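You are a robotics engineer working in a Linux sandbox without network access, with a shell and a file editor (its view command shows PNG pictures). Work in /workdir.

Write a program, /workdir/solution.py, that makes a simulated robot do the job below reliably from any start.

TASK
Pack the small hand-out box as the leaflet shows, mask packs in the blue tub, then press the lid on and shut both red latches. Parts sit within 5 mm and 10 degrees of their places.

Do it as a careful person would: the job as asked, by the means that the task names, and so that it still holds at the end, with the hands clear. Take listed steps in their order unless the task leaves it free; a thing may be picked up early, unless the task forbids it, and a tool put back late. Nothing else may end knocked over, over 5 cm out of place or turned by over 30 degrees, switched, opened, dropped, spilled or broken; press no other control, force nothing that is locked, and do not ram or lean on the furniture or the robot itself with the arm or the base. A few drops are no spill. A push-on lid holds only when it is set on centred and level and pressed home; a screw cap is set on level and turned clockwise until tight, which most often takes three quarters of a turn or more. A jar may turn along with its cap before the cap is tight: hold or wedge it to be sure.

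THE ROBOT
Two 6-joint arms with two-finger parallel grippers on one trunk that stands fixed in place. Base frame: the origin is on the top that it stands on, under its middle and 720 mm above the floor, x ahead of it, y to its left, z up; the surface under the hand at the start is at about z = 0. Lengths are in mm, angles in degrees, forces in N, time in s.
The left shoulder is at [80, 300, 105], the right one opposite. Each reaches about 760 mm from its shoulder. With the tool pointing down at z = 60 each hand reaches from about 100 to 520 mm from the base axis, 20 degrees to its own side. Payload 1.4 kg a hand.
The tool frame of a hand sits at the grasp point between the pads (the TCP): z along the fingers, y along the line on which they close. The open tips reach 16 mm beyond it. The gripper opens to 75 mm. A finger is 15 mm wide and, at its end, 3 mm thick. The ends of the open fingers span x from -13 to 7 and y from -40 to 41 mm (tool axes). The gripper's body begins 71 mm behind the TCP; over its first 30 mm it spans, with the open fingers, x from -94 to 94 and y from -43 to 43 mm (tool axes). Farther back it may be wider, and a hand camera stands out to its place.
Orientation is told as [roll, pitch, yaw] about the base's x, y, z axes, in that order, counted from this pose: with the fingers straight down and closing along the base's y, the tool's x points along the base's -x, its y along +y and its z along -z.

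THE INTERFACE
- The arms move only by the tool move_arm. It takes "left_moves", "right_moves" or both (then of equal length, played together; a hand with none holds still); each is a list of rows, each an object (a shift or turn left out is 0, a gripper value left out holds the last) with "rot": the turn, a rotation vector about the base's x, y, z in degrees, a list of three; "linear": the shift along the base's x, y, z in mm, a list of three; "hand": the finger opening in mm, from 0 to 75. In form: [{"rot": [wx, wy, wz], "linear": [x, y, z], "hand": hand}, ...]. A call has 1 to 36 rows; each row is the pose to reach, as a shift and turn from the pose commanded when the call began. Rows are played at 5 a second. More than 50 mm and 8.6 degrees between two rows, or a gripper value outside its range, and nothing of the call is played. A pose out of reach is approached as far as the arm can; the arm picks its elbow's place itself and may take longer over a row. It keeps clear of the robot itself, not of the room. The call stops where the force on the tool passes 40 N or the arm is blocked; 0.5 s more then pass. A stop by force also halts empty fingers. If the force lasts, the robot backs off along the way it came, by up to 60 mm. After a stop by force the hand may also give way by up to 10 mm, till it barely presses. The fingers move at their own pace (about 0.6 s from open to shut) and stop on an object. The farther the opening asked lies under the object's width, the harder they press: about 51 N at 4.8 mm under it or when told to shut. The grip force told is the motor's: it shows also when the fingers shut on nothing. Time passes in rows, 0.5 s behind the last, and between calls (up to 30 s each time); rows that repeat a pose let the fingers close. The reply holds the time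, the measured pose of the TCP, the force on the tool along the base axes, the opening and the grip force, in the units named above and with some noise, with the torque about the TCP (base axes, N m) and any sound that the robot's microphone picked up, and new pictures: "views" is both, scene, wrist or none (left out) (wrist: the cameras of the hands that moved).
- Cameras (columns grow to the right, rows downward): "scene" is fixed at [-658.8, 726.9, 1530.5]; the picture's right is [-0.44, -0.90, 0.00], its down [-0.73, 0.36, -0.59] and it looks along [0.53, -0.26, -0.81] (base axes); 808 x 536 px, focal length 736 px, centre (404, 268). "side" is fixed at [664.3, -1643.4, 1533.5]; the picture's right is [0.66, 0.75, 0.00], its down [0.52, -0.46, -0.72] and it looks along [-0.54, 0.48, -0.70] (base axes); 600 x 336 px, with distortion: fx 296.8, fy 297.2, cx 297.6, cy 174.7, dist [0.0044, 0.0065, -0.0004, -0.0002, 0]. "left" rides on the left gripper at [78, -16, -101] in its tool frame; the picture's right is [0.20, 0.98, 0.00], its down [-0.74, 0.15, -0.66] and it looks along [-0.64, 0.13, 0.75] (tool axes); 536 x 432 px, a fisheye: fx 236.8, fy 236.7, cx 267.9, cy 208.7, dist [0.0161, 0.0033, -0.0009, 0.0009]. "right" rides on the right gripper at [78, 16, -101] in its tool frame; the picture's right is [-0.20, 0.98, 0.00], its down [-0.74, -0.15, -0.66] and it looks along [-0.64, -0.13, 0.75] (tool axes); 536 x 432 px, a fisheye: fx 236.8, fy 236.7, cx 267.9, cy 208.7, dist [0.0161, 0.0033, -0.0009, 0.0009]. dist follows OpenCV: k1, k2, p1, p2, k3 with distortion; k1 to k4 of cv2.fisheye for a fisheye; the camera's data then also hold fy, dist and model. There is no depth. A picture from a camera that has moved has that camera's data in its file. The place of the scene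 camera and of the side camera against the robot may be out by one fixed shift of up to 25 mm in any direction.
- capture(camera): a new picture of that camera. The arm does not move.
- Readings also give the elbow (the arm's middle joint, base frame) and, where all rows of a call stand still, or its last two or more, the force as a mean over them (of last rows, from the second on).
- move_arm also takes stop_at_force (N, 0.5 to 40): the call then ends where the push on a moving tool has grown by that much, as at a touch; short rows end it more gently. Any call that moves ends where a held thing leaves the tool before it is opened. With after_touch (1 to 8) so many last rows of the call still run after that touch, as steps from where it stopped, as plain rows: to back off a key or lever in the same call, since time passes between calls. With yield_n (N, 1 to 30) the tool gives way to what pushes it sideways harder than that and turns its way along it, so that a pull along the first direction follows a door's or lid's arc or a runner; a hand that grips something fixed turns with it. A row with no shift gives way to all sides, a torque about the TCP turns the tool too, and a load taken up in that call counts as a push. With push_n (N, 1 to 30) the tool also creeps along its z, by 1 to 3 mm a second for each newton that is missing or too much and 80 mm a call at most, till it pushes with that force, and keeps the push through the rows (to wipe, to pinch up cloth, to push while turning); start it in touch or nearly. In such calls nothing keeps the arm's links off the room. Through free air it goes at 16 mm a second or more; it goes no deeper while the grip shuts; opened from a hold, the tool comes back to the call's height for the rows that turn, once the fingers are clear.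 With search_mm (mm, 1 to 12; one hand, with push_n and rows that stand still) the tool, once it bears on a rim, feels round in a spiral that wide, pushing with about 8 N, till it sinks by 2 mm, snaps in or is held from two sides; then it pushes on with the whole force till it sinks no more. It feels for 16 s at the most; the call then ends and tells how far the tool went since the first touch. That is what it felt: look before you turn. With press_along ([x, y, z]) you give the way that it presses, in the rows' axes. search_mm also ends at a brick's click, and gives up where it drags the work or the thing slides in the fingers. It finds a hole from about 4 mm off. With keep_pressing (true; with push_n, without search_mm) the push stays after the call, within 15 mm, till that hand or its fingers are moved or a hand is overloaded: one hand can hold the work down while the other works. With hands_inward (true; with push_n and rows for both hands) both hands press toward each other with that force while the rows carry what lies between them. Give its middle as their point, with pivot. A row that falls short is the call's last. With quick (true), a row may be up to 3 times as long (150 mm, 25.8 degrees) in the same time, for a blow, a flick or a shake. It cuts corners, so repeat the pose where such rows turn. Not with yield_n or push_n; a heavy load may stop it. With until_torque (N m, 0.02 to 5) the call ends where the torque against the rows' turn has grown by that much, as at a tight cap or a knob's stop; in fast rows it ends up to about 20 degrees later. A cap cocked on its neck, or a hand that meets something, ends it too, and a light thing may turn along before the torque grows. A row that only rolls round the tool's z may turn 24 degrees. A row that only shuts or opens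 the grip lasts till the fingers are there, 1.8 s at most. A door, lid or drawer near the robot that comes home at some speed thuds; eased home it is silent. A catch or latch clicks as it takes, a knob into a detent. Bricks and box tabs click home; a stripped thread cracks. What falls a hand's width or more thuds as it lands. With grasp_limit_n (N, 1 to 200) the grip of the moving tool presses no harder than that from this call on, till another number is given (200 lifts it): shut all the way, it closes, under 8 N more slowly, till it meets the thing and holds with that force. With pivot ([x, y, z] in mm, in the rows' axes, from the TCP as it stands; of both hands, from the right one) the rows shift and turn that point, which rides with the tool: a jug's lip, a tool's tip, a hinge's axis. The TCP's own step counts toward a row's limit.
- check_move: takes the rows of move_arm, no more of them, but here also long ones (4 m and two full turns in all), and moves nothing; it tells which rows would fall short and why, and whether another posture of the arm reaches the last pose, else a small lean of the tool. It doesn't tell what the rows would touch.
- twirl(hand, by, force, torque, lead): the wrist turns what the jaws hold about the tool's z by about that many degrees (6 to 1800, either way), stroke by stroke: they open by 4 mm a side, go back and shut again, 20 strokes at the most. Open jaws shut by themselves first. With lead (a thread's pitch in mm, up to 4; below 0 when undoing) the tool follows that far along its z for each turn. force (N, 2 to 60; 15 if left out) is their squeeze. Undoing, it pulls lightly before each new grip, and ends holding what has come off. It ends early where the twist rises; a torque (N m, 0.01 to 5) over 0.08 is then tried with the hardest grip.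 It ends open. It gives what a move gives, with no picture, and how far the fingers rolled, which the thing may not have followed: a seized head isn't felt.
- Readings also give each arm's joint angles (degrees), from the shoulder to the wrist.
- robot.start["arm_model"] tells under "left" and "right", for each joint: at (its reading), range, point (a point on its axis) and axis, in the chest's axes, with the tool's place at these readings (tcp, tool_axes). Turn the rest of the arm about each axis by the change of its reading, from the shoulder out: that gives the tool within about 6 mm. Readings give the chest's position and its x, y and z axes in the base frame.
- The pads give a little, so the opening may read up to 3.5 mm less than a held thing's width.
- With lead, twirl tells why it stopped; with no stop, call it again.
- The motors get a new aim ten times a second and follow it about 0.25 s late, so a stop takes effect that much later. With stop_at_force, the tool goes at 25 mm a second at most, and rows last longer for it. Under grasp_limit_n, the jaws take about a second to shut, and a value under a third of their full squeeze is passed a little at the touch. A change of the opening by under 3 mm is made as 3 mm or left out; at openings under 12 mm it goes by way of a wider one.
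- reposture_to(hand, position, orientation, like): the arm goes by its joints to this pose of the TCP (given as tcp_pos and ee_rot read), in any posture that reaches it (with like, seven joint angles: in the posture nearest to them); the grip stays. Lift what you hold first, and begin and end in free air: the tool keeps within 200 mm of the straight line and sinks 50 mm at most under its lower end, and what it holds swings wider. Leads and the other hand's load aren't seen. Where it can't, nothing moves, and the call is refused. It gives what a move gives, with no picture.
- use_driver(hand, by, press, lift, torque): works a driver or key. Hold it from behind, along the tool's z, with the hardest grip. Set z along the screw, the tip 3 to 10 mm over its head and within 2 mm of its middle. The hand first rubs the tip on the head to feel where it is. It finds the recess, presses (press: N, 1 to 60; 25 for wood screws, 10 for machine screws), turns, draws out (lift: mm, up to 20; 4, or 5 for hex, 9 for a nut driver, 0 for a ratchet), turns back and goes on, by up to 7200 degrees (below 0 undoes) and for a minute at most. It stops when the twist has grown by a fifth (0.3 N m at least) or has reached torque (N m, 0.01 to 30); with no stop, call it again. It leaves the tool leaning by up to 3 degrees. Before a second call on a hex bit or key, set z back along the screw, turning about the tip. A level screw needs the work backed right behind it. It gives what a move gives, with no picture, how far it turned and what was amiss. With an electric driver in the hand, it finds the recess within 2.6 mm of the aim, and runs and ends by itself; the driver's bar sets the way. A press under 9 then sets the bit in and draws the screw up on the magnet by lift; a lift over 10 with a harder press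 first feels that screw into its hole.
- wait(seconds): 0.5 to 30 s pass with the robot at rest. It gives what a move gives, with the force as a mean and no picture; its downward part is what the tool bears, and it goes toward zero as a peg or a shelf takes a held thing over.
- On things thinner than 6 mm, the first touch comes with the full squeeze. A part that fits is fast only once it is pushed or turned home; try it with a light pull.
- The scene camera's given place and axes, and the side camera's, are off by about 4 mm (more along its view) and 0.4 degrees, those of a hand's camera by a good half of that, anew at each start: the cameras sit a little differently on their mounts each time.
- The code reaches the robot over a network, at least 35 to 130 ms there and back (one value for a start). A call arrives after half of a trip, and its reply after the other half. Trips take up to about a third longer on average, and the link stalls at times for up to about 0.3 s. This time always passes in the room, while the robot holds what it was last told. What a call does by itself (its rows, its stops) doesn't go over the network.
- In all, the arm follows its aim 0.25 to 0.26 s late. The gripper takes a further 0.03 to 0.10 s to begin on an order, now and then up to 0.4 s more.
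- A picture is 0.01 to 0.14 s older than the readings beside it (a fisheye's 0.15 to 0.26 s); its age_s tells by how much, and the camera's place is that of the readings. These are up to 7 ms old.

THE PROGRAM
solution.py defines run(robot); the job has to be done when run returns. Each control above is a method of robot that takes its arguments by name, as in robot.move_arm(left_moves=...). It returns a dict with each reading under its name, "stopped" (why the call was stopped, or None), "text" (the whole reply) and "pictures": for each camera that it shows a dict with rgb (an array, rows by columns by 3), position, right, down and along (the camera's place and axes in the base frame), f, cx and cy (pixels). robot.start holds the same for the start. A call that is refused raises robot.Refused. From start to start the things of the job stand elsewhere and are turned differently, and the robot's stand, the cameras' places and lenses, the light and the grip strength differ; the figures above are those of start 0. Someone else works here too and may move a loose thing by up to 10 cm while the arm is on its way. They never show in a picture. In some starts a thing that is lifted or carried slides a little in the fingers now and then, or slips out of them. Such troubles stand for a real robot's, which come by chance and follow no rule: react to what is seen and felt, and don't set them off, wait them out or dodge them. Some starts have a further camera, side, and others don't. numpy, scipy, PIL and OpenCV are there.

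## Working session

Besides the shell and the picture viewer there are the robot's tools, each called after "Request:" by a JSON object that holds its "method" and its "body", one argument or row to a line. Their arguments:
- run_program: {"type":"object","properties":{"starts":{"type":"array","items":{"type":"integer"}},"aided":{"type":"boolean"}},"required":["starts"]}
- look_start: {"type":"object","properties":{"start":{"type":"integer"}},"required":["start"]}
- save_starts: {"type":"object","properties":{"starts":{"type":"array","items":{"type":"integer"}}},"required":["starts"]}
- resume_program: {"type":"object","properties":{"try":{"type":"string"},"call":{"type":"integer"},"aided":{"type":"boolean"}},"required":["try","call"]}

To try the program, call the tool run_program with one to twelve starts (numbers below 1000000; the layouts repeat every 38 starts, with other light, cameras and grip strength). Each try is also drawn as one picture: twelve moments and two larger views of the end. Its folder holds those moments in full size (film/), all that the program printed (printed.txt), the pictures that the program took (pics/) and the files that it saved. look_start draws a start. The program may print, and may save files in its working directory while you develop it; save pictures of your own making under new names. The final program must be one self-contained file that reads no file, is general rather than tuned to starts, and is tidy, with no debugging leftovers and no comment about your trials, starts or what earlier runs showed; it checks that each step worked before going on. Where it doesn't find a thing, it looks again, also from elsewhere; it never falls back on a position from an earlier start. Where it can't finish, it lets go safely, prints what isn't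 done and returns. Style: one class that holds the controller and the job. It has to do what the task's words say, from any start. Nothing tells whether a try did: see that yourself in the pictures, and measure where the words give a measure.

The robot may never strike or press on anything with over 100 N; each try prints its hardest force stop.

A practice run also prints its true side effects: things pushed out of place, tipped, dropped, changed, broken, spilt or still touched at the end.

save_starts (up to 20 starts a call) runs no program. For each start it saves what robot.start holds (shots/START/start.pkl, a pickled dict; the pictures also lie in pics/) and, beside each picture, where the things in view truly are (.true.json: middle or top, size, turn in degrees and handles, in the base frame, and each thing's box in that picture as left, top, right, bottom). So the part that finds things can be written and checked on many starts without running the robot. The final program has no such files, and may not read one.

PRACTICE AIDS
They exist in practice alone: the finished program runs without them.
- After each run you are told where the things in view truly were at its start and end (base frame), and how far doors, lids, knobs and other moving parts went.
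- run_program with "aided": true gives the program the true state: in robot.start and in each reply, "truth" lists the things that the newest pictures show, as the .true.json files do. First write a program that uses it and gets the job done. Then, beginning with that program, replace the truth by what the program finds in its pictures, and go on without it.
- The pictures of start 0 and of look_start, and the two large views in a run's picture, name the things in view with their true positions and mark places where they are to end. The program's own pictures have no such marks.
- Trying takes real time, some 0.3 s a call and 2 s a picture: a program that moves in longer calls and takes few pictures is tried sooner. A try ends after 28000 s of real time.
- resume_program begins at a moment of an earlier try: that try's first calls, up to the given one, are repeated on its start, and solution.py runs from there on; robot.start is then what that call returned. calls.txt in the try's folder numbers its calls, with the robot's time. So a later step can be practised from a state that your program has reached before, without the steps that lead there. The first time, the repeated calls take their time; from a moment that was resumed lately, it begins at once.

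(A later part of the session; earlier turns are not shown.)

View /workdir/runs/055_start178/film.png

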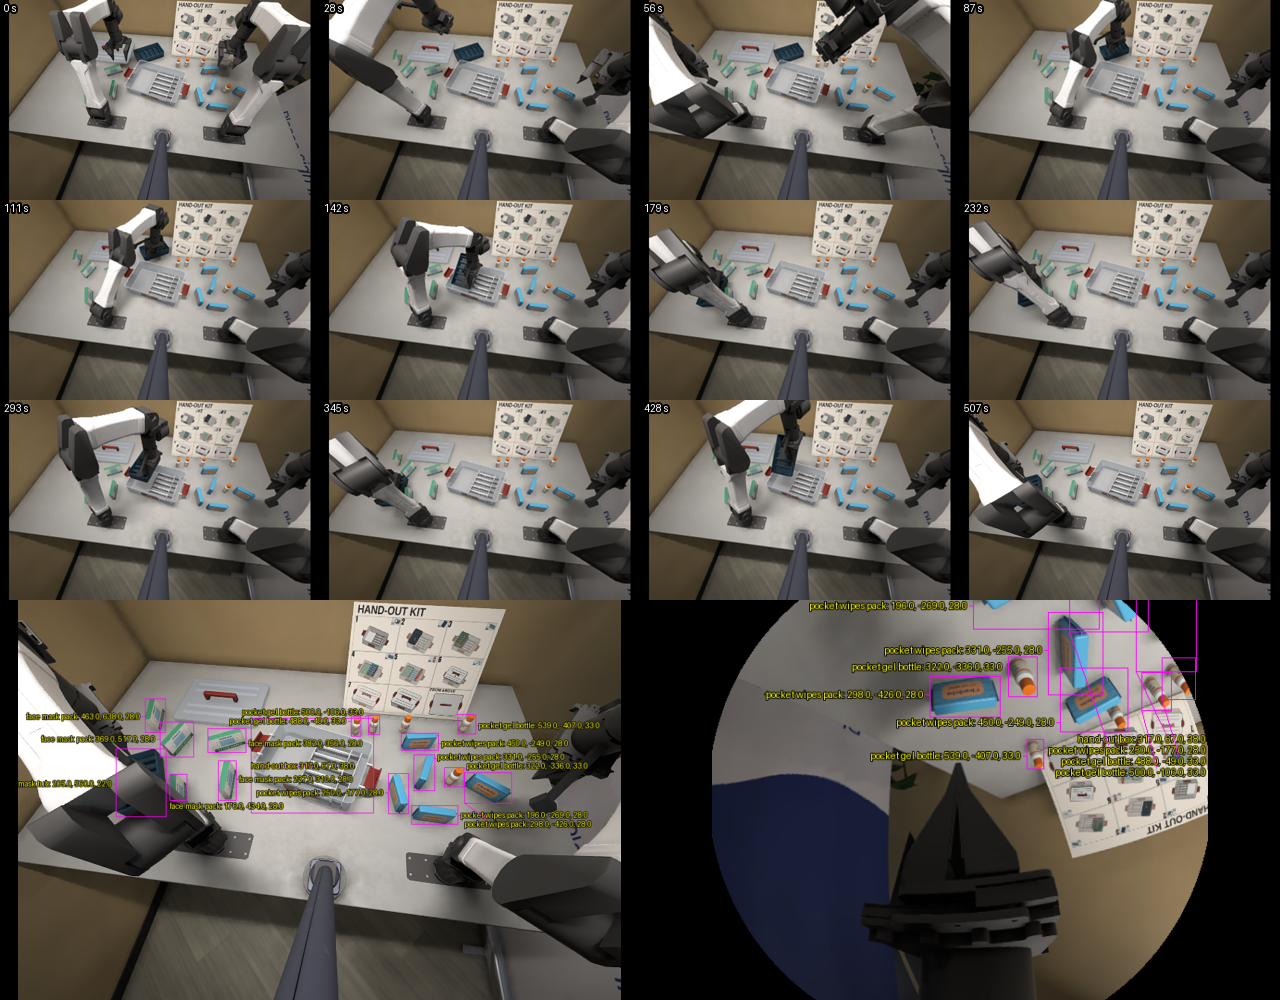

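```bash
cd /workdir/dev; wc -l *.py | grep -v " t[0-9]" | head -40; cat job.py | head -520
```

```text
    20 a.py
    27 ba0.py
   122 ba1.py
    17 build.py
    33 cam.py
   159 core.py
   135 devrun.py
     6 e.py
     2 e1.py
     4 ed.py
    21 ends.py
    27 err1.py
    29 ex1.py
    64 ex2.py
    40 ex3.py
    53 ex4.py
    59 ex5.py
    29 ex6.py
    57 ex7.py
    32 ex8.py
     5 final.py
   412 find.py
    17 fing.py
    48 geo.py
    60 gfit.py
   796 job.py
    62 kin.py
    24 lg.py
     9 lk.py
    10 pk.py
   550 plan.py
    56 replay.py
    14 run1.py
    19 run2.py
    51 run3.py
   483 see.py
   113 shapes.py
    46 tv.py
    69 vis.py
    39 vw.py
from plan import *

# ---------------------------------------------------------------- the job

ORDER = ('tub', 'mask', 'wipes', 'bottle', 'lid')
# Where each kind belongs: what takes it, and its places there.
PLACES = {'tub': ('box', [flat(-79, 0, 0, 4)]), 'mask': ('tub', [flat(0, y, 0, 3) for y in SLOTS]),
          'wipes': ('box', [flat(33.3, y, 0, 4) for y in SLOTS]), 'bottle': ('box', [flat(103.2, y, 0, 4) for y in SLOTS]),
          'lid': ('box', [flat(0, 0, 0, SEAT)])}
SQUEEZE = {'tub': 25, 'mask': 20, 'wipes': 32, 'bottle': 25, 'lid': 50, 'box': 25}
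# Where a thing that has caught on an edge is aimed in the next tries.
DODGES = [(0, 0, 0), (0, 0, 0), (2, 2, 0), (-2, -2, 0)]
# The joints' stiffness in N m per radian.
STIFFNESS = np.array([200, 300, 300, 10, 12, 7])
# Poses to look over the table from, as polar() takes them.
VIEWS = [(-15, 330, 300, -28, 100), (-55, 330, 300, -28, 100), (-50, 260, 165, 0, 0), (-45, 330, 300, -28, -100),
         (-10, 330, 300, -28, -100), (0, 230, 260, -25, 0)]
VIEWS = {'left': [(65, 300, 290, -27, 100), (25, 300, 290, -27, 100)] + VIEWS + [(35, 160, 160, -3, 40)],
         'right': [(5, 300, 290, -27, 100)] + VIEWS + [(10, 160, 160, -3, 40)]}
VIEWS = {hand: [polar(hand, *view) for view in views] for hand, views in VIEWS.items()}
# Where an idle hand waits: drawn in, or reaching out when the other hand works near the arms' feet.
PARK = {'left': [(50, 160, 230, -27, 0), (40, 330, 230, -27, 0)], 'right': [(28, 160, 230, -27, 0), (22, 330, 230, -27, 0)]}
# So many steps may be spent on each part of the job, and so often may an arm find no way.
PATIENCE, HINDRANCES = 16, 3


class Setback(Exception):
    """A step can't be taken to its end. The next one starts from what is known then."""


def paced(poses, speed):
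    """The way along the poses, in steps that start and end gently."""
    steps = np.array([gap(b, a) for a, b in zip(poses, poses[1:])])
    lengths = np.maximum(norm(steps[:, :3] * (1, 1, 1.7)) / 46, norm(steps[:, 3:]) / 8) / speed + 1e-6
    run, n = np.r_[0, np.cumsum(lengths)], 1
    while True:
        rates = np.minimum(np.minimum(np.arange(1, n + 1) / 3, np.arange(n, 0, -1) / 4), 1)
        if rates.sum() >= run[-1]:
            break
        n += 1
    ends = np.cumsum(rates) * run[-1] / rates.sum()
    return poses[:1] + [nudge(poses[k], steps[k] * (s - run[k]) / lengths[k]) for s, k in zip(ends, np.searchsorted(run[1:-1], ends))]


def stepped(poses):
    """The poses after the first, with more between them where a step is too long for one row."""
    rows = []
    for a, b in zip(poses, poses[1:]):
        d = gap(b, a)
        n = int(max(norm(d[:3]) / 48, norm(d[3:]) / 8.2)) + 1
        rows += [nudge(a, d * k / n) for k in range(1, n + 1)]
    return rows


class Packer:
    """Drives the arms and does the job."""

    def __init__(self, robot):
        self.robot, self.reply = robot, robot.start
        self.scene = Planner(robot.start)
        self.slack = {hand: np.zeros(6) for hand in SIDE}
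        self.parked, self.heard, self.last_seen, self.hindrances = {}, set(), None, 0
        self.home, self.astray, self.reassured, self.unlatched = None, False, None, list(turns('lid'))

    def note(self, *what):  #D
        self.robot.write('%d %.0f' % (self.robot.calls, self.reply['t']), *[np.round(w, 1) if isinstance(w, (np.ndarray, float)) else w for w in what])  #D

    # ------------------------------------------------------------ moving

    def read(self, hand):
        return read_pose(self.reply, hand)

    def tool(self, hand):
        """Where a tool really is."""
        return nudge(self.scene.true_pose(hand, ik(hand, self.read(hand))), self.slack[hand])

    def reading(self, hand, T):
        """What a tool's pose reads when it really is at T."""
        return fk(hand, np.clip(self.scene.joints_for(hand, nudge(T, -self.slack[hand])), LOW, HIGH))

    def width(self, hand):
        return self.reply[hand + '_width']

    def held(self, hand):
        return next((thing for thing in self.scene.things if thing.holder == hand and thing.grip), None)

    def bulk(self, hand):
        """Points on a hand and on its load."""
        thing, points = self.held(hand), hand_points(self.width(hand))
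        return np.vstack([points, thing_points(thing, thing.T) + (0, 0, 0, 20 * thing.knocked)]) if thing else points

    def force(self, hand):
        return np.array(self.reply.get(hand + '_mean force', self.reply[hand + '_ft_force']))

    def touch(self, hand):
        """The growth of force that tells a touch: the straighter the elbow, the more of the joints' friction shows as force."""
        return float(6.4 / max(np.sin(np.radians(ik(hand, self.read(hand))[2] - 14)), 0.4))

    def play(self, hand, poses, width=None, look=False, **stops):
        """Sends an arm along poses, given as it reads them; the first stands for where it is. Tells whether it got through."""
        base, poses = poses[0], stepped(poses + poses[-1:] * (3 if look else 0))
        self.parked.pop(hand, None)
        while poses:
            rows = np.array([gap(T, base) for T in poses[:36]])
            rows = rows[np.cumsum(norm(rows[:, 3:]) > 170) == 0]
            moves = [dict(linear=row[:3].tolist(), rot=row[3:].tolist()) for row in rows]
            if width is not None:
                moves[0]['hand'] = float(np.clip(width, 0, 75))
            base, poses = poses[len(rows) - 1], poses[len(rows):]
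            self.reply = self.robot.move_arm(**{hand + '_moves': moves}, views='wrist' if look and not poses else 'none', **stops)
            self.heard.update(re.findall(r'\w+', ' '.join(re.findall('heard:.*', self.reply['text']))))
            short = self.reply['stopped'] or 'out of reach' in self.reply['text']
            if short:  #D
                self.note('stop', str(self.reply['stopped'] or [r for k, r in self.reply.items() if 'reach' in k])[:85], gap(self.read(hand), base), self.reply[hand + '_ft_force'])  #D
            self.mind_load(hand)
            if short:
                return False
        return True

    def mind_load(self, hand):
        """Checks that the fingers still have their load. If not, it is to be looked for."""
        thing = self.held(hand)
        if thing and 'left the tool' in (self.reply['stopped'] or ''):
            self.reply = self.robot.wait(seconds=1)
        if thing and self.width(hand) < 0.45 * thing.grip.thickness:
            self.note('SLIPPED', thing.kind, self.tool(hand)[:3, 3], self.heard)  #D
            self.forget(thing, self.tool(hand))
            raise Setback(f'a {thing.kind} slipped out of the fingers')

    def go(self, hand, way, speed=1.0, width=None, look=False, wind=False):
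        """Takes a tool through true poses. With wind, the wrist ends turning the way that it will turn when the hand goes down,
        so that its friction doesn't hold it back then."""
        poses, ending = [self.read(hand)] + [self.reading(hand, T) for T in way], []
        if wind:
            q = ik(hand, poses.pop())
            first, *ending = [fk(hand, q + np.eye(6)[3] * share * min(4, HIGH[3] - q[3])) for share in (1, 0.6, 0.2, 0)]
            poses.append(first)
        return self.play(hand, paced(poses, speed) + ending, width, look)

    def travel(self, hand, goal, width=None, look=False, wind=False):
        """Goes over the things on the table to a pose."""
        for stops in range(3):
            way = self.scene.route(hand, self.tool(hand), self.scene.eased(hand, goal), self.bulk(hand), stops)
            if self.go(hand, way[1:], 1.0, width, look, wind) or norm(gap(self.tool(hand), way[-1])) < 25:
                return
            if 'other arm' not in self.reply['text']:
                self.lift(hand, 30)
            elif other(hand) in self.parked:
                self.park(other(hand), not self.parked[other(hand)])
            else:
                self.swing_out(other(hand))
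        self.hindrances += 1
        raise Setback(f'the {hand} arm is hindered')

    def swing_out(self, hand):
        """Turns a whole arm about its foot, away from the other one."""
        q = ik(hand, self.tool(hand))
        way = [fk(hand, q - np.eye(6)[0] * angle) for angle in np.linspace(0, np.clip(q[0] + 20, 5, 40), 6)[1:]]
        self.go(hand, [self.scene.aloft(hand, T, self.bulk(hand)) for T in way])

    def lift(self, hand, rise, look=False):
        """Goes straight up, at least until the hand is clear of all on the table."""
        self.go(hand, self.scene.climb(hand, self.tool(hand), self.bulk(hand), rise)[1:], look=look)

    def sink(self, hand, goal):
        """Goes down to a pose near by, for a picture from there."""
        self.glide(hand, self.scene.eased(hand, goal), 10, look=True, gently=8)

    def glide(self, hand, goal, pace=6.0, look=False, gently=None):
        """Goes straight to a pose near by. With gently, it stops at that much more than a touch."""
        start = self.read(hand)
        d = gap(self.reading(hand, goal), start)
        n = int(max(norm(d[:3]) / pace, norm(d[3:]) / 4)) + 4
        rates = np.minimum(np.minimum(np.arange(1, n + 1), np.arange(n, 0, -1)), 4)
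        shares = np.r_[0, np.cumsum(rates) / rates.sum(), 1]
        stops = {} if gently is None else dict(stop_at_force=self.touch(hand) + gently)
        return self.play(hand, [nudge(start, d * share) for share in shares], look=look, **stops)

    def line_up(self, hand, goal, height, within):
        """Creeps down from a height until the tool is right over goal(0). Joints that keep moving one way trail least."""
        for rise in height - np.arange(0, 7, 2):
            free = self.glide(hand, goal(rise), 2, gently=8)
            off = gap(self.tool(hand), goal(rise))
            self.note('   line', off)  #D
            if not free or norm(off[:2]) < within and norm(off[3:]) < within:
                break

    def wiggle(self, hand, radius):
        """Rubs round in two circles, twisting a little and bearing down lightly."""
        start = self.read(hand)
        swell = [(a, radius * min(a / 120, 1, (720 - a) / 120)) for a in range(0, 721, 40)]
        self.play(hand, [start] + [nudge(start, np.r_[r * rz(a)[:2, 0], -4, 0, 0, r * rz(1.5 * a)[1, 0] / 4]) for a, r in swell])

    def press(self, hand, slant, rest, sound):
        """Presses down ever harder, and sideways by the share slant, until a sound is heard. rest is the force read in free air.
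        The command leads by as much as the joints give, so that the fingertips stay where they are."""
        start = lead = self.read(hand)
        q = ik(hand, start)
        points, axes, tool = chain(hand, q)
        levers = np.cross(axes, apply(tool, (0, 0, TIP)) - points) / 1000
        felt = deeper = 0
        for force in (7, 11, 15, 19, 23, 27, 30, 32):
            if sound in self.heard or norm(self.force(hand)) > 33 or start[2, 3] - self.read(hand)[2, 3] > 18:
                break
            push = slant * np.clip(felt + 2, 0, force) - UP * force
            d = gap(raised(fk(hand, q + np.degrees(levers @ push / STIFFNESS)), -deeper), lead)
            if not self.play(hand, [nudge(lead, d * share) for share in (0, 0.3, 0.7, 1, 1, 1)]):
                return
            lead, felt = nudge(lead, d), (self.force(hand) - rest)[2]
            self.note('   press', force, deeper, self.force(hand) - rest, gap(self.read(hand), start))  #D
            deeper += np.clip((force - felt) / 4, -2, 2)
        self.play(hand, paced([lead, start], 0.3))

    def fingers(self, hand, width, **limit):
        self.play(hand, [self.read(hand)] * 3, width, **limit)

    def park(self, hand, reaching=False):
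        if self.parked.get(hand) != reaching:
            self.travel(hand, polar(hand, *PARK[hand][reaching]))
            self.parked[hand] = reaching

    # ------------------------------------------------------------ looking

    def shot(self, hand, anew=False):
        if anew or hand not in self.reply['pictures']:
            self.play(hand, [self.read(hand)], look=True)
        return self.scene.shot(hand, self.reply)

    def look(self, hand, unsure=None, wanted=None):
        """Brings the estimate up to date from a hand's picture, and returns that. Things that are plainly gone from their places
        in a second picture too are forgotten, and so is the wanted one if it doesn't show.
        While a large thing is missing, it may be what covers the box."""
        before, kit = self.scene.state(), self.scene.kit()
        for anew in (False, True):
            self.scene.restore(before)
            shot = self.shot(hand, anew)
            lost = self.scene.follow(shot, unsure)
            if wanted not in lost and sum(lost.values()) < 50:
                break
            self.note('doubt', [(t.kind, round(s)) for t, s in lost.items()])  #D
        self.slack[hand] = shot.slack
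        self.note('look', shot.slack, ' '.join('%s%.2f/%d' % (t.kind[:2] + '*' * bool(t.holder), *s) for t, s in shot.shares.items() if s[1] > 14 and (s[0] < 0.6 or t.holder or s[1] > 100)), 'LOST' * sum(not t.packed and (t is wanted or s > 50) for t, s in lost.items()))  #D
        self.robot.looked(self, shot)  #D
        covered = set(self.missing()[:1]) & set(LARGE) & set(self.lacking())
        if kit[0] in lost and sum(lost.get(thing, 0) for thing in kit) > 110 and not covered and self.reassured != self.missing():
            self.astray = True
            raise Setback('the box is not where it was')
        for thing, size in lost.items():
            if thing not in kit and (thing is wanted or size > 50):
                self.forget(thing, thing.T)
        if wanted in lost:
            raise Setback(f'the {wanted.kind} is not where it was')
        return shot

    def forget(self, thing, T):
        self.last_seen = T[:3, 3]
        self.scene.remove(thing)

    def scan(self, hand, views):
        """Pictures from each of some poses."""
        self.park(other(hand))
        shots = []
        for view in views:
            self.travel(hand, view, 0, look=True)
            shots.append(self.look(hand) if self.scene.things and not self.astray else self.shot(hand))
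        return shots

    def survey(self):
        """Finds all the things, and how the arms and cameras differ from their readings."""
        scene = self.scene
        shots = self.scan('left', VIEWS['left']) + self.scan('right', VIEWS['right'])
        box = scene.add('box', np.eye(4), (1, 1, 0.3, 0.1, 0.1, 1))
        if not scene.find_box(shots):
            scene.remove(box)
            raise Setback('the box was not found')
        scene.find_wall(shots)
        for kind in COUNTS:
            scene.find(shots, kind)
        tips = [scene.add('fingers', np.eye(4), np.full(6, 0.3)) for _ in SIDE]
        for thing, hand in zip(tips, SIDE):
            thing.holder = hand
        scene.fit(shots, scene.things, (6, 4, 3, 3))
        for thing in tips:
            scene.remove(thing)
        self.home = raised(box.T, SEAT)
        self.note('survey', scene.wall, *[(t.kind, t.T[:2, 3].round().tolist(), round(heading(t.T))) for t in scene.things])  #D

    def sweep(self, spot):
        """Takes picture after picture of the table, beginning round a spot. Yields the latest few."""
        def distance(choice):
            hand, T = choice
            ray = T[:3, :3] @ (-0.35, 0, 1)
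            return norm((T[:3, 3] - ray * T[2, 3] / ray[2] - spot)[:2]) + 100 * (hand in self.parked)

        shots = []
        for hand, view in sorted([(hand, view) for hand in SIDE for view in VIEWS[hand]], key=distance):
            shots += self.scan(hand, [view])
            if len(shots) > 1:
                yield shots[-4:]

    def lacking(self):
        return [kind for kind in ORDER if len(self.all(kind)) < COUNTS[kind]]

    def search(self):
        """Looks for one of the things that are missing, first near where one was last seen, and then at it from close by."""
        spot = (300, 0, 0) if self.last_seen is None else self.last_seen
        for shots in self.sweep(spot):
            for kind in self.lacking():
                T = self.scene.spot(shots, kind)
                self.note('spot', kind, [(round(float(f[0]), 2), round(float(f[2]), 2), round(f[3])) for f in self.scene.found], 'none' if T is None else apply(T, MIDDLE[kind]))  #D
                if T is None:
                    continue
                close = self.scan(*self.scene.viewpoints(apply(T, MIDDLE[kind])))
                T = self.scene.spot(close, kind, T)
                self.note('spot close', kind, len(close), [(round(float(f[0]), 2), round(float(f[2]), 2), round(f[3])) for f in self.scene.found])  #D
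                if T is not None:
                    self.appraise(self.scene.enter(close, kind, T))
                    self.robot.found(self, close)  #D
                    return
        self.last_seen = None
        raise Setback('not found: ' + ', '.join(self.lacking()))

    def find_kit(self):
        """Looks for the box, open or closed, which someone may have moved. Where they have put it is its place from then on.
        If it hasn't moved, it isn't looked for again in this part of the job."""
        scene, box = self.scene, self.scene.kit()[0]
        was = box.T
        for shots in self.sweep(was[:3, 3]):
            if scene.find_box(shots) if box.kind == 'box' else scene.find_closed(shots):
                self.astray, self.home = False, box.T @ inv(was) @ self.home
                self.reassured = self.missing() if norm(gap(box.T, was)) < 12 else None
                return
        raise Setback('the box was not found')

    # ------------------------------------------------------------ carrying

    def all(self, kind):
        return self.scene.all(kind)

    def loose(self, kind):
        return [thing for thing in self.all(kind) if not thing.packed]

    def container(self, kind):
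        return next(iter(self.all(PLACES[kind][0])), None)

    def vacant(self, kind):
        """The places of a kind that are to be filled next: a row grows from its first thing on."""
        places = [self.container(kind).T @ T for T in PLACES[kind][1]]
        away = [min([norm(t.T[:2, 3] - T[:2, 3]) for t in self.all(kind) if t.packed], default=34) for T in places]
        free = [(a, T) for a, T in zip(away, places) if a > 17]
        return [T for a, T in free if a < min(a for a, _ in free) + 17]

    def nearest_place(self, kind, T):
        places = self.container(kind).T @ np.array([place @ S for place in PLACES[kind][1] for S in turns(kind)])
        return min(places, key=lambda place: norm(gap(T, place)))

    def misfit(self, thing, T):
        """How far a thing at T is from its nearest place: the shift of its middle, and the turn in degrees."""
        middle, place = pose(MIDDLE[thing.kind]), self.nearest_place(thing.kind, T)
        off = gap(T @ middle, place @ middle)
        return off[:3], norm(off[3:5] if thing.kind == 'bottle' else off[3:])

    def reach(self, carry):
        """Brings the open hand round a thing: down from above, or straight on to one that the other hand holds out.
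        Tells whether it got there."""
        hand, thing, grip, scene = carry.hand, carry.thing, carry.grip, self.scene
        thing.T, held_out = thing.T @ carry.turn, self.held(other(hand))
        if not held_out:
            self.park(other(hand))

        def goal(back):
            T = thing.T @ grip.leaned(carry.lean)
            return pose(back * (-T[:3, 2] if held_out else unit(UP - T[:3, 1] * T[2, 1]))) @ T

        opening = scene.opening(thing, grip, carry.lean)
        clear = thing.top() - apply(thing.T, grip.at)[2] + grip.depth + 8
        self.travel(hand, scene.aloft(hand, goal(clear), hand_points(opening)), opening, look=True, wind=True)
        scene.doubt(thing, (8, 8, 0.1, 0.1, 0.1, 3))
        self.look(hand, wanted=thing)
        self.sink(hand, goal(clear + 6))
        scene.doubt(thing, (1, 1, 0.1, 0.1, 0.1, 0.5))
        self.look(hand, wanted=thing)
        self.note('   over', gap(self.tool(hand), goal(clear + 6)))  #D
        self.line_up(hand, goal, clear, 2.2)
        for _ in range(3):
            self.glide(hand, goal(0), 5, gently=2)
            off = gap(self.tool(hand), goal(0))
            self.note('   at', off)  #D
            if norm(off[:2]) < 3 and -4.5 < off[2] < 2.5:
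                return True
        self.glide(hand, goal(clear), 10)
        return False

    def take(self, carry):
        """Picks a thing up. Tells whether the hand has it."""
        hand, thing, grip = carry.hand, carry.thing, carry.grip
        if not self.reach(carry):
            return False
        self.fingers(hand, 0, grasp_limit_n=SQUEEZE[thing.kind])
        self.note('grip', self.width(hand), self.reply[hand + '_gripper_force'])  #D
        if not -6 < self.width(hand) - grip.thickness < 4 + abs(carry.lean) / 5:
            self.fingers(hand, self.scene.opening(thing, grip, carry.lean))
            self.lift(hand, 35)
            self.forget(thing, thing.T)
            return False
        self.scene.grasp(thing, hand, self.tool(hand), grip)
        return True

    def check_load(self, hand, thing):
        """Looks at a carried thing and at what lies below it."""
        was = thing.T  #D
        slid = self.scene.slid(self.shot(hand), thing)
        if not slid:
            self.scene.loosen([thing], thing.play(), apply(thing.T, thing.grip.at))
        self.look(hand)
        self.note('   in hand', gap(thing.T, was), self.width(hand), 'SLID' * slid)  #D

    @staticmethod
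    def aim(thing, frame, place):
        """Tells for each height the tool's pose that holds a thing over a place on the frame (or on the table), as last seen."""
        return lambda rise: raised(frame.T @ place if frame else place, rise) @ inv(thing.T)

    def height(self, hand, thing, goal):
        return gap(self.tool(hand) @ thing.T, goal(0) @ thing.T)[2]

    def hover(self, hand, thing, goal, entry):
        """Carries a thing to above its goal, and looks."""
        self.travel(hand, self.scene.aloft(hand, goal(entry + 9), self.bulk(hand)), look=True, wind=True)
        self.scene.shaken()
        self.check_load(hand, thing)

    def come_over(self, hand, thing, goal, entry):
        """Brings a thing from there to just over the mouth of its place."""
        self.sink(hand, goal(entry + 9))
        self.check_load(hand, thing)
        self.note('   over', gap(self.tool(hand) @ thing.T, goal(0) @ thing.T))  #D
        self.line_up(hand, goal, entry + 3, 1.2)

    def lower(self, hand, thing, goal, to, within, pushes=(0, 1)):
        """Lowers a thing to a height over its goal, or until it stands. Tells whether it came within so much of that."""
        for push in pushes:
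            self.glide(hand, goal(to), 4, gently=push)
            self.note('   down', to, gap(self.tool(hand) @ thing.T, goal(0) @ thing.T))  #D
            if self.height(hand, thing, goal) < to + within:
                return True
        return False

    def enter(self, hand, thing, frame, place, slants):
        """Brings a thing into the mouth of its place. Tells whether it went in. A slant is an end and an angle:
        a pack goes in with that end first, slides down the slot's wall with it until the other end is in too, and is levelled."""
        entry = ENTRY[thing.kind]

        def goal(end, angle, shift):
            return self.aim(thing, frame, slanted(place, end, angle, shift))

        def inside(angle):
            return entry - 14 - 100 * np.sin(np.radians(angle))

        end, angle = next(((end, angle) for end, angle in slants if self.scene.can_visit(
            hand, thing, [goal(end, angle, -2)(rise) for rise in (inside(angle), entry + 9)])), (0, 0))
        self.note('   slant', end, angle)  #D
        self.hover(hand, thing, goal(end, angle, -4.5), entry)
        self.come_over(hand, thing, goal(end, angle, -4.5), entry)
        entered = self.lower(hand, thing, goal(end, angle, -4.5), entry - 16, 5)
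        if entered and end:
            self.glide(hand, goal(end, angle, 5)(entry - 16), 3, gently=3)
            self.note('   leant', gap(self.tool(hand) @ thing.T, goal(end, angle, 0)(entry - 16) @ thing.T))  #D
            self.lower(hand, thing, goal(end, angle, 4), inside(angle), 6)
            self.glide(hand, goal(end, 0, 7)(inside(angle)), 3, gently=3)
            self.note('   leant', gap(self.tool(hand) @ thing.T, goal(end, 0, 0)(inside(angle)) @ thing.T))  #D
        return entered

    def insert(self, hand, thing, frame, place):
        """Lowers a carried thing into its place on the frame. Tells whether it stands as deep as it should."""
        goal, inward = self.aim(thing, frame, place), -np.sign(place[0, 0])
        slants = [(inward, 9), (-inward, 9), (inward, 7), (-inward, 7)]
        for dodge in DODGES:
            hooked = thing.kind == 'wipes' or thing.kind == 'mask' and thing.knocked
            if self.enter(hand, thing, frame, pose(dodge) @ place, slants * hooked):
                self.lower(hand, thing, goal, -4, 8)
                if self.height(hand, thing, goal) < 8.5:
                    return True
            thing.knocked = True
            self.hover(hand, thing, goal, ENTRY[thing.kind])
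            swung = norm(gap(inv(thing.T), thing.grip.G)[3:])
            if swung > 15 and thing.kind != 'bottle' or not self.scene.can_visit(hand, thing, [goal(0), goal(ENTRY[thing.kind])]):
                break
        return False

    def seat(self, hand, lid, box, place):
        """Sets the lid on the box and presses it home. The lid hides the box, so the box is first looked at from either side."""
        goal = self.aim(lid, box, place)
        for _ in range(2):
            for y in sorted((-110, 110), key=lambda y: norm((apply(box.T, (0, y, 0)) - self.tool(hand)[:3, 3])[:2])):
                sides = [self.aim(lid, box, pose((x, y, 0)) @ place) for x in (0, -50, 50, -100, 100)]
                tools = np.array([self.scene.aloft(hand, side(34), self.bulk(hand)) for side in sides])
                fine = (self.scene.faults(tools, self.bulk(hand)) < 30) & (margin(self.scene.readings(hand, tools)) > 1)
                if fine.any():
                    self.hover(hand, lid, sides[np.argmax(fine)], 25)
            self.travel(hand, self.scene.aloft(hand, goal(30), self.bulk(hand)), wind=True)
            self.come_over(hand, lid, goal, ENTRY['lid'])
            rest = self.force(hand)
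            self.heard.clear()
            self.glide(hand, goal(-4), 4, gently=0)
            for radius in (0, 6, 11):
                if radius:
                    self.wiggle(hand, radius)
                self.note('   lid at', radius, gap(self.tool(hand) @ lid.T, goal(0) @ lid.T))  #D
                if self.height(hand, lid, goal) < 6:
                    self.press(hand, np.zeros(3), rest, 'snap')
                if 'snap' in self.heard:
                    return True
        return False

    def stand(self, hand, thing, frame, place):
        """Stands a carried thing on a free spot."""
        goal = self.aim(thing, frame, place)
        if thing.knocked:
            self.travel(hand, self.scene.aloft(hand, goal(40), self.bulk(hand)), wind=True)
            self.sink(hand, goal(35))
```

```bash
cd /workdir/dev; sed -n 520,800p job.py; cat replay.py; cat devrun.py | head -135
```

```text
            self.sink(hand, goal(35))
        else:
            self.hover(hand, thing, goal, 10)
            self.come_over(hand, thing, goal, 10)
        self.lower(hand, thing, goal, -4, 8, (0, 1, 5))
        rest = raised(laid(thing.kind, self.tool(hand) @ thing.T), place[2, 3] if frame else 0)
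        along = unit(np.cross(UP, self.tool(hand)[:3, 1]))
        self.let_go(hand, thing, [rest] + [pose(shift * along) @ rest for shift in (-10, 10, -20, 20) if thing.knocked])

    def let_go(self, hand, thing, guesses):
        """Opens the hand a little, lifts it off to one side and sees in which of the guessed poses the thing has come to rest."""
        scene = self.scene
        scene.release(thing, self.tool(hand), (2, 2, 1.5, 2, 1.5, 2))
        self.fingers(hand, thing.grip.thickness + 2 * (10 if thing.kind == 'lid' else RELEASE))
        way = scene.climb(hand, self.tool(hand), self.bulk(hand), 35)
        asides = np.array([scene.eased(hand, pose(y * way[-1][:3, 1] * (1, 1, 0) + 10 * UP) @ way[-1]) for y in (-80, 80)])
        self.go(hand, way[1:] + [asides[np.argmin(scene.visit_costs(hand, asides, Room([]), 30, 0))]], look=True)
        self.scene.shaken()
        self.judge(hand, thing, guesses)

    def judge(self, hand, thing, guesses):
        """Finds from the newest picture how a thing rests, and whether that is in its place."""
        box = self.scene.kit()[0]
        before = box.T
        shot = self.look(hand, unsure=thing)
        if not self.scene.settle(shot, thing, [box.T @ inv(before) @ T for T in guesses]):
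            self.note('NOT SEEN', shot.tried)  #D
            self.forget(thing, thing.T)
            return
        self.appraise(thing)
        self.note('   seen', shot.tried)  #D
        self.robot.looked(self, shot)  #D

    def appraise(self, thing):
        """Notes whether a thing rests in its place. The lid does once it has snapped on."""
        if thing.kind == 'lid':
            thing.packed = 'snap' in self.heard
        elif self.container(thing.kind) in self.scene.kit():
            shift, turn = self.misfit(thing, thing.T)
            thing.packed = norm(shift) < 6 and turn < 8
            self.note('rests', shift, turn, thing.packed)  #D
            if thing.packed:
                self.scene.tie(thing, self.container(thing.kind), self.nearest_place(thing.kind, thing.T))

    def restings(self, thing, T):
        """The ways a thing near T may rest at its place: right, or a pack with one end up on the slot's wall."""
        place = self.nearest_place(thing.kind, T)
        angle = np.degrees(np.arcsin((ENTRY[thing.kind] - 6) / 100))
        return [place] + [slanted(place, end, angle, -5) for end in (1, -1) if thing.kind in ('mask', 'wipes')]

    def deliver(self, hand, thing, place):
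        """Packs a carried thing."""
        if not (self.seat if thing.kind == 'lid' else self.insert)(hand, thing, self.container(thing.kind), place):
            raise Setback(f'a {thing.kind} would not go in')
        self.let_go(hand, thing, self.restings(thing, self.tool(hand) @ thing.T))

    def set_aside(self, thing):
        """Stands a carried thing on the table near by."""
        if thing.knocked and thing.kind != 'bottle':
            thing.T = inv(thing.grip.G)
        self.park(other(thing.holder))
        self.stand(thing.holder, thing, None, self.scene.aside(thing.holder, thing, self.tool(thing.holder)))

    def pass_over(self, thing):
        """Holds out a thing that was picked up lying, and takes it by its top with the other hand."""
        giver, scene = thing.holder, self.scene
        carry = scene.handover(thing, giver, thing.T, thing.grip.thickness)
        self.note('==== pass', carry.cost, *([] if carry.grip is None else [carry.grip.at, carry.grip.G[0, 2], carry.place[:3, 3], carry.place[2, :3]]))  #D
        if carry.cost == np.inf:
            self.set_aside(thing)
            return
        thing.tries[carry.hand] += 1
        self.park(carry.hand)
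        self.travel(giver, carry.place @ inv(thing.T), look=True)
        self.check_load(giver, thing)
        carry.thing = scene.add(thing.kind, self.tool(giver) @ thing.T, (2, 2, 3, 1.5, 1.5, 1.5))
        try:
            self.take(carry)
        finally:
            if carry.thing in scene.things:
                scene.remove(thing if carry.thing.holder else carry.thing)
        if carry.thing.holder:
            self.fingers(giver, thing.grip.opening(0, 9))
            self.glide(giver, self.tool(giver) @ pose((0, 0, -80)), 12)
            self.swing_out(giver)
            self.park(giver)
            self.mind_load(carry.hand)
            scene.loosen([carry.thing], (1.5, 0.2, 1, 0.3, 3, 0.3), apply(carry.thing.T, carry.grip.at))

    def drag(self, carry, squeeze):
        """Slides a thing over the table."""
        hand, thing = carry.hand, carry.thing
        if not self.reach(carry):
            return
        self.fingers(hand, 0, grasp_limit_n=squeeze)
        hold = inv(thing.T) @ self.tool(hand)
        d = gap(carry.place @ carry.turn, thing.T)
        self.go(hand, [raised(nudge(thing.T, d * f), 1) @ hold for f in np.linspace(0.1, 1, 10)], 0.35)
        self.glide(hand, carry.place @ carry.turn @ hold)
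        T = self.tool(hand) @ inv(hold)
        self.note('dragged', gap(T, carry.place @ carry.turn))  #D
        self.fingers(hand, self.scene.opening(thing, carry.grip, carry.lean) + 4)
        thing.T = flat(*T[:2, 3], heading(T), thing.T[2, 3])
        self.scene.doubt(thing, STANDING / 2, anew=True)
        self.glide(hand, self.tool(hand) @ pose((0, 0, -30)), 10, look=True)
        self.look(hand)

    def shift_box(self, carry):
        """Slides the box, by a wall or by the bar on its lid."""
        if carry.cost == np.inf:
            raise Setback('the box is out of reach')
        thing = carry.thing
        self.note('==== room', carry.hand, carry.cost, carry.grip.at, gap(carry.place, thing.T))  #D
        thing.tries[carry.hand] += 1
        try:
            self.drag(carry, SQUEEZE[thing.kind])
        finally:
            thing.T = thing.T @ inv(carry.turn)

    def advance(self, kind):
        """Makes one trip toward packing the things of a kind. One that sits askew in the box is seen to first."""
        carry = self.scene.make_way()
        if carry:
            self.shift_box(carry)
            return
        places, loose = self.vacant(kind), self.loose(kind)
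        askew = [thing for thing in loose if self.scene.in_box(thing)]
        carry = self.scene.choose(askew or loose, places)
        if carry.cost == np.inf:
            next(self.sweep((askew or loose)[0].T[:3, 3]))
            raise Setback(f'a {kind} is out of reach')
        carry.thing.tries[carry.hand] += 1
        if carry.place is None:
            self.note('==== pick', carry.thing.kind, carry.hand, carry.cost, 'lean', carry.lean, 'at', carry.grip.at, carry.grip.G[:3, 2], carry.thing.middle())  #D
            self.take(carry)
            return
        final = any(carry.place is place for place in places)
        frame = self.container(kind) if final else self.all('box')[0] if carry.place[2, 3] > 9 else None
        place = (inv(frame.T) if frame else np.eye(4)) @ carry.place @ carry.end_turn
        self.note('====', kind, carry.hand, carry.cost, 'lean', carry.lean, 'at', carry.grip.at, carry.thing.T[:2, 3], '->', place[:3, 3], 'drag' * carry.drag)  #D
        if carry.drag:
            self.drag(carry, 10)
        elif self.take(carry):
            if final:
                self.deliver(carry.hand, carry.thing, place)
            else:
                self.stand(carry.hand, carry.thing, frame, place)

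    # ------------------------------------------------------------ the latches

    def sight(self, hand, lid, turn):
        """Looks at a latch. Returns its hinge and its angle; the angle is None if the latch doesn't show."""
        self.scene.doubt(lid, (3, 3, 0.3, 0.1, 0.1, 0.8))
        shot = self.look(hand)
        expected = lid.T @ turn @ HINGE
        hinge, angle, share = self.scene.sight_latch(shot, expected)
        self.note('latch', angle, (inv(expected) @ hinge)[:3, 3], share)  #D
        if share < 0.72:
            return expected, None
        if norm(gap(hinge, expected)) > 8:
            lid.T = hinge @ inv(turn @ HINGE)
        return hinge, angle

    def swing(self, hand, hinge, R):
        """Lifts a latch up to its catch with the side of the closed fingers."""
        self.go(hand, [hinge @ before_latch(R, 45)], 0.4)
        self.glide(hand, hinge @ before_latch(R, 30))
        if not self.glide(hand, hinge @ before_latch(R, 0), 5, gently=3) and gap(self.tool(hand), hinge @ before_latch(R, 0))[2] > 4:
            return
        self.glide(hand, hinge @ pose((2, 0, 0)) @ behind_latch(R, -12))
        end = hinge @ pose((-3, 0, 0)) @ behind_latch(R, 88)
        arc = [self.reading(hand, hinge @ behind_latch(R, angle)) for angle in range(-10, 89, 7)]
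        if self.play(hand, [self.read(hand)] + arc):
            self.glide(hand, end)
        self.note('   swung', overhang(R), hinge[:3, :3].T @ gap(self.tool(hand), end)[:3], self.force(hand))  #D
        self.glide(hand, pose(18 * hinge[:3, 0]) @ self.tool(hand))

    def fasten(self, lid, turn):
        """Shuts one latch: swings it up, then presses on its lip. Tells whether it is home."""
        hinge = lid.T @ turn @ HINGE
        _, hand, swinging, pressing = self.scene.latching(hinge)
        self.note('==== latch', hand, hinge[:2, 3])  #D
        self.park(other(hand), bool(hinge[0, 3] < 200))
        self.heard.clear()
        for aside in (0, 45, -45):
            self.travel(hand, hinge @ pose((0, aside, 0)) @ before_latch(swinging, 70), 0, look=True)
            hinge, angle = self.sight(hand, lid, turn)
            if angle is not None:
                break
        else:
            self.astray = True
            raise Setback('a latch is not where it was')
        if angle < 72:
            self.swing(hand, hinge, swinging)
        self.travel(hand, raised(hinge @ on_latch(pressing, 82), 20), look=True)
        hinge, angle = self.sight(hand, lid, turn)
        if 'click' not in self.heard and (angle or 0) > 68:
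            def goal(rise):
                return raised(hinge @ on_latch(pressing, min(angle, 86)), rise)

            self.line_up(hand, goal, 12, 1.5)
            rest = self.force(hand)
            self.glide(hand, goal(-5), 3, gently=0)
            self.note('   touch', hinge[:3, :3].T @ gap(self.tool(hand), goal(0))[:3])  #D
            self.press(hand, -0.42 * hinge[:3, 0], rest, 'click')
            self.lift(hand, 20, look=True)
            angle = self.sight(hand, lid, turn)[1]
        return 'click' in self.heard and (angle is None or angle > 62)

    def close(self):
        """Makes one move toward shutting the latches. From now on the lid stands for the whole box."""
        lid = self.all('lid')[0]
        if self.all('box'):
            self.home, lid.tries = min(self.home @ turns('lid'), key=lambda T: norm(gap(T, lid.T))), dict.fromkeys(SIDE, 0)
            for thing in [thing for thing in self.scene.things if thing is not lid]:
                self.scene.remove(thing)
        carry = self.scene.make_room(lid, self.unlatched)
        if carry:
            self.shift_box(carry)
            return
        self.unlatched.reverse()
        if self.fasten(lid, self.unlatched[0]):
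            self.unlatched.pop(0)

    def displaced(self):
        """Whether the closed box stands well off its place."""
        off = np.zeros(6) if self.unlatched else gap(self.all('lid')[0].T, self.home)
        return bool(norm(off[:2]) > 38 or abs(off[5]) > 22)

    # ------------------------------------------------------------ the whole job

    def load(self):
        return next((thing for thing in self.scene.things if thing.holder), None)

    def missing(self):
        """What is still to be done, in its order."""
        parts = [kind for kind in ORDER for _ in range(COUNTS[kind] - sum(thing.packed for thing in self.all(kind)))]
        return parts * ('lid' in parts) + ['latch'] * len(self.unlatched) + ['box back in its place'] * self.displaced()

    def step(self):
        """Does the next thing that the job needs."""
        kind = self.missing()[0]
        if not self.scene.things:
            self.survey()
        elif self.astray:
            self.find_kit()
        elif self.load():
            (self.set_aside if self.load().grip.by_top else self.pass_over)(self.load())
        elif kind == 'latch':
            self.close()
        elif kind not in ORDER:
            self.shift_box(self.scene.bring_home(self.all('lid')[0], self.home))
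        elif self.lacking() and (self.last_seen is not None or not self.loose(kind)):
            self.search()
        else:
            self.advance(kind)

    def attempt(self, action, *args):
        """Takes a step. Whatever ends it early, the job goes on from what is known then."""
        try:
            action(*args)
        except Exception as why:
            self.note('SETBACK', why, '' if isinstance(why, Setback) else 'CRASH ' + __import__('traceback').format_exc())  #D
            print('Setback:', why)

    def run(self):
        steps = Counter()
        while self.missing() and steps[len(self.missing())] < PATIENCE and self.hindrances < HINDRANCES:
            self.robot.checkpoint(self)  #D
            steps[len(self.missing())] += 1
            self.attempt(self.step)
        self.robot.checkpoint(self)  #D
        if self.load():
            self.attempt(self.set_aside, self.load())
        for hand in SIDE:
            self.attempt(self.park, hand)
        print('Not done: ' + ', '.join(self.missing()) if self.missing() else 'The box is packed and shut.')
from devrun import *
import glob, sys
def sheet(ims, name='a', cols=2, labels=None):
    ims=[np.ascontiguousarray(i) for i in ims]
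    if labels is not None:
        for i,l in zip(ims,labels): cv2.putText(i,str(l),(4,18),0,0.55,(255,255,0),2)
    while len(ims)%cols: ims.append(np.zeros_like(ims[0]))
    cv2.imwrite('/workdir/v/'+name+'.png',np.vstack([np.hstack(ims[i:i+cols]) for i in range(0,len(ims),cols)])[:,:,::-1])
def folder(run): return glob.glob(f'/workdir/runs/{run}')[0]
def log(run):
    out={}; files=sorted(f for f in glob.glob(folder(run)+'/pics/*.png') if os.path.basename(f)[:3]!='000' and ('left' in f or 'right' in f))
    files.sort(key=lambda f:int(os.path.basename(f).split('_')[0]))
    with open(folder(run)+'/log.pkl','rb') as f:
        while True:
            try: n,name,kw,r=pickle.load(f)
            except EOFError: break
            out[n]=(name,kw,r)
    need=[p for n in out for c,p in sorted(out[n][2]['pictures'].items()) if c in SIDE]
    for p,f in zip(need[::-1],files[::-1]): p['file']=f
    return out
def filled(r):
    return dict(r,pictures={c:dict(p,rgb=cv2.imread(p['file'])[:,:,::-1]) for c,p in r['pictures'].items() if 'file' in p})
LOUD=[]
class Done(BaseException): pass
class Fake:
    Refused=KeyError; steps=99
    def __init__(s,run,at,until,looked=None):
        s.L,s.calls,s.until,s.cb=log(run),at,until,looked
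    def __getattr__(s,name):
        def call(**kw):
            s.calls+=1
            if s.calls>s.until or s.calls not in s.L: raise Done
            return filled(s.L[s.calls][2])
        return call
    def checkpoint(s,job): pass
    def found(s,job,shots): pass
    def write(s,*w):
        if LOUD: print(*w)
    def looked(s,job,shot):
        if s.cb: s.cb(job,shot)
def job_at(run,call,looked=None,until=None):
    at=max(int(os.path.basename(f)[:-4]) for f in glob.glob(folder(run)+'/ck/*.pkl') if int(os.path.basename(f)[:-4])<=call)
    job=Packer.__new__(Packer); job.__dict__.update(load(folder(run)+'/ck/%03d.pkl'%at),robot=Fake(run,at,until or call,looked))
    return job
def rerun(run,call,until,looked=None):
    job=job_at(run,call,looked,until)
    try: job.run()
    except Done: pass
    return job

_L={}
def snap(run,n):
    """scene as it was when picture n came in, and the shots"""
    if run not in _L: _L[run]=log(run)
    st=load(folder(run)+'/snap/%03d.pkl'%n); r=filled(_L[run][n][2])
    return st['scene'],[st['scene'].shot(h,r) for h in r['pictures'] if h in SIDE]
from job import *
import pickle, json, os, traceback, time
np.set_printoptions(precision=1, suppress=True, linewidth=200)


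def overlay(sc, shot, k=1.5):
    im = cv2.resize(shot.rgb, None, fx=k, fy=k, interpolation=cv2.INTER_CUBIC)
    e = sc.measure(shot, sc.things, 3)
    for z, c in zip(e['uv'], e['good']):
        cv2.circle(im, tuple(np.round(((z + .5) * k - .5) * 16).astype(int)), 11, (255, 0, 255) if c > 0.3 else (255, 255, 0), -1, cv2.LINE_AA, 4)
    return im


class Logged:
    def __init__(self, robot, steps):
        self.robot, self.start, self.Refused, self.calls, self.steps = robot, robot.start, robot.Refused, 0, steps
        self.job, self.began, self.minutes = None, time.time(), json.load(open('/workdir/dev/conf.json')).get('minutes', 26)
        self.drops = json.load(open('/workdir/dev/conf.json')).get('drops', {})
        os.makedirs('ck', exist_ok=True)
        os.makedirs('snap', exist_ok=True)
        os.makedirs('look', exist_ok=True)

    def __getattr__(self, name):
        def call(**kw):
            if time.time() - self.began > 60 * self.minutes:
                raise RuntimeError('out of time')
            self.inject(kw)
            r = getattr(self.robot, name)(**kw)
            self.calls += 1
            slim = dict(r, pictures={c: {k: v for k, v in p.items() if k != 'rgb'} for c, p in r['pictures'].items()})
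            with open('log.pkl', 'ab') as f:
                pickle.dump((self.calls, name, kw, slim), f)
            if r['pictures'] and self.job:
                pickle.dump(dump(dict(self.job.__dict__, robot=None, reply=None)), open('snap/%03d.pkl' % self.calls, 'wb'))
            sound = [l for l in r['text'].split('\n') if not l.startswith(('left', 'right', 'chest', 'head', 't:', 'stopped'))]
            if sound:
                self.write(self.calls, 'TEXT', sound)
            return r
        return call

    def inject(self, kw):
        load = self.job and self.job.load()
        moves = load and load.grip and kw.get(load.holder + '_moves')
        if not moves or len(moves) < 14 or 'stop_at_force' in kw or not self.drops.get(load.kind):
            return
        n, share = self.drops[load.kind][0]
        if sum(t.packed for t in self.job.all(load.kind)) < n or not load.grip.by_top:
            return
        self.drops[load.kind].pop(0)
        share = np.random.default_rng().uniform(*share) if isinstance(share, list) else np.random.default_rng().random() if share is None else share
        r = int(share * (len(moves) - 7)) + 3
        del moves[r + 4:]
        moves[r]['hand'], moves[r + 2]['hand'] = min(75, load.grip.thickness + 10.0), 0.0
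        self.write(self.calls, 'SETBACK injected', load.kind, r)

    def write(self, *what):
        with open('notes.txt', 'a') as f:
            print(*what, file=f)

    def checkpoint(self, job):
        if self.calls > 20 and job.missing()[:1] == [json.load(open('/workdir/dev/conf.json')).get('stop')]:
            raise RuntimeError('stop')
        pickle.dump(dump(dict(job.__dict__, robot=None)), open('ck/%03d.pkl' % self.calls, 'wb'))

    def found(self, job, shots):
        t = job.scene.things[-1]
        truth = [(u['centre'], u['yaw'], u['tilt']) for u in job.reply.get('truth') or [] if norm(u['centre'] - t.middle()) < 25]
        self.write(self.calls, 'FOUND', t.kind, t.middle().round(1), t.T[2, :3].round(2).tolist(), round(heading(t.T)), truth)
        cv2.imwrite('look/f%03d.jpg' % self.calls, np.hstack([overlay(job.scene, s) for s in shots[:3]])[:, :, ::-1])

    def looked(self, job, shot):
        truth, sc = job.reply.get('truth') or [], job.scene
        box = [t for t in truth if 'box' in t['name']]
        held = job.held(shot.hand)
        if box and held and held.kind != 'lid' and job.all('box'):
            B = job.all('box')[0].T
            Bt = flat(*box[0]['centre'][:2], heading(B) + wrap(box[0]['yaw'] - heading(B), 180))
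            T = inv(B) @ sc.place(held, shot)
            mid = apply(T, (0, 0, {'tub': 22, 'bottle': 33}.get(held.kind, 28)))
            t = min(truth, key=lambda t: norm(apply(inv(Bt), t['centre']) - mid))
            self.write('      ERR', held.kind, (mid - apply(inv(Bt), t['centre'])).round(1), round(wrap(heading(B @ T) - t['yaw'], 180), 1), 'tilt', round(np.degrees(np.arccos(min(1, T[2, 2])))), t['tilt'], 'box', gap(B, Bt)[[0, 1, 5]].round(1), 'eye', unit(apply(inv(B), shot.T[:3, 3]) - mid).round(1))
        cv2.imwrite('look/%03d.jpg' % self.calls, overlay(job.scene, shot)[:, :, ::-1])


def dump(state):
    import io
    f = io.BytesIO()
    p = pickle.Pickler(f)
    p.persistent_id = lambda o: o.__name__ if isinstance(o, type) and globals().get(o.__name__) is o and o.__module__ == Packer.__module__ or isinstance(o, type) and o in (Thing, Planner, Grip, Carry, Shot) else None
    p.dump(state)
    return f.getvalue()


def load(path):
    import io
    u = pickle.Unpickler(io.BytesIO(pickle.load(open(path, 'rb'))))
    u.persistent_load = lambda name: globals()[name]
    state = u.load()
    for t in state['scene'].things:
        t.tries = getattr(t, 'tries', dict.fromkeys(SIDE, 0))
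        t.marks, t.solids, t.clear_solids, t.bounds = MARKS[t.kind], SOLIDS[t.kind], CLEAR_SOLIDS.get(t.kind, []), BOUNDS[t.kind]
    state.setdefault('astray', False)
    state.setdefault('reassured', None)
    state.setdefault('hindrances', 0)
    state['scene'].wall = getattr(state['scene'], 'wall', 900)
    if isinstance(state['last_seen'], dict): state['last_seen'] = next(iter(state['last_seen'].values()), None)
    for t in state['scene'].things:
        if t.grip and not hasattr(t.grip, 'up'): t.grip.up, t.grip.by_top = UP, True
    if isinstance(state['parked'], set): state['parked'] = dict.fromkeys(state['parked'], False)
    if state.get('home') is None and state['scene'].all('box'): state['home'] = raised(state['scene'].all('box')[0].T, SEAT)
    return state


def begin(robot, cls=None):
    conf = json.load(open('/workdir/dev/conf.json'))
    robot = Logged(robot, conf.get('steps', 60))
    global ORDER
    ORDER = conf.get('order', ORDER)
    SQUEEZE.update(conf.get('squeeze', {}))
    job = (cls or Packer).__new__(cls or Packer)
    if robot.start['t'] > 0.5:
        path = '/workdir/runs/%s/ck/%03d.pkl' % tuple(conf['resume'])
        job.__dict__.update(load(path if os.path.exists(path) else path.replace('/ck/', '/snap/')), robot=robot, reply=robot.start)
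        robot.calls = conf['resume'][1]
    else:
        job.__init__(robot)
    robot.job = job
    return job


def run(robot):
    try:
        begin(robot).run()
    except Exception as e:
        print('stop' if str(e) == 'stop' else traceback.format_exc())
```

```bash
cd /workdir; sed -n 28,82p runs/055_start178/calls.txt | cut -c1-260
```

```text
28 102.8 s move_arm
29 104.8 s move_arm
30 107.8 s move_arm
31 111.1 s move_arm
32 113.9 s move_arm
33 116.5 s move_arm
34 118.0 s move_arm
35 120.1 s move_arm
36 125.6 s move_arm
37 129.6 s move_arm
38 133.4 s move_arm
39 135.2 s move_arm
40 136.9 s move_arm
41 139.1 s move_arm
42 141.7 s move_arm
43 143.1 s move_arm
44 146.2 s move_arm
45 152.0 s move_arm
46 156.8 s move_arm
47 159.1 s move_arm
48 160.5 s move_arm
49 161.9 s move_arm
50 163.1 s move_arm
51 165.7 s move_arm
52 169.1 s move_arm
53 172.0 s move_arm
54 174.2 s move_arm
55 176.8 s move_arm
56 178.8 s move_arm
57 184.0 s move_arm
58 188.1 s move_arm
59 191.9 s move_arm
60 194.4 s move_arm
61 196.3 s move_arm
62 197.7 s move_arm
63 201.1 s move_arm
64 206.9 s move_arm
65 211.5 s move_arm
66 212.8 s move_arm
67 214.1 s move_arm
68 215.5 s move_arm
69 216.5 s move_arm
70 218.9 s move_arm
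71 222.3 s move_arm
72 225.5 s move_arm
73 227.7 s move_arm
74 230.3 s move_arm
75 232.3 s move_arm
76 237.7 s move_arm
77 241.9 s move_arm
78 246.0 s move_arm
79 247.8 s move_arm
80 249.5 s move_arm
81 251.3 s move_arm
82 252.9 s move_arm
```

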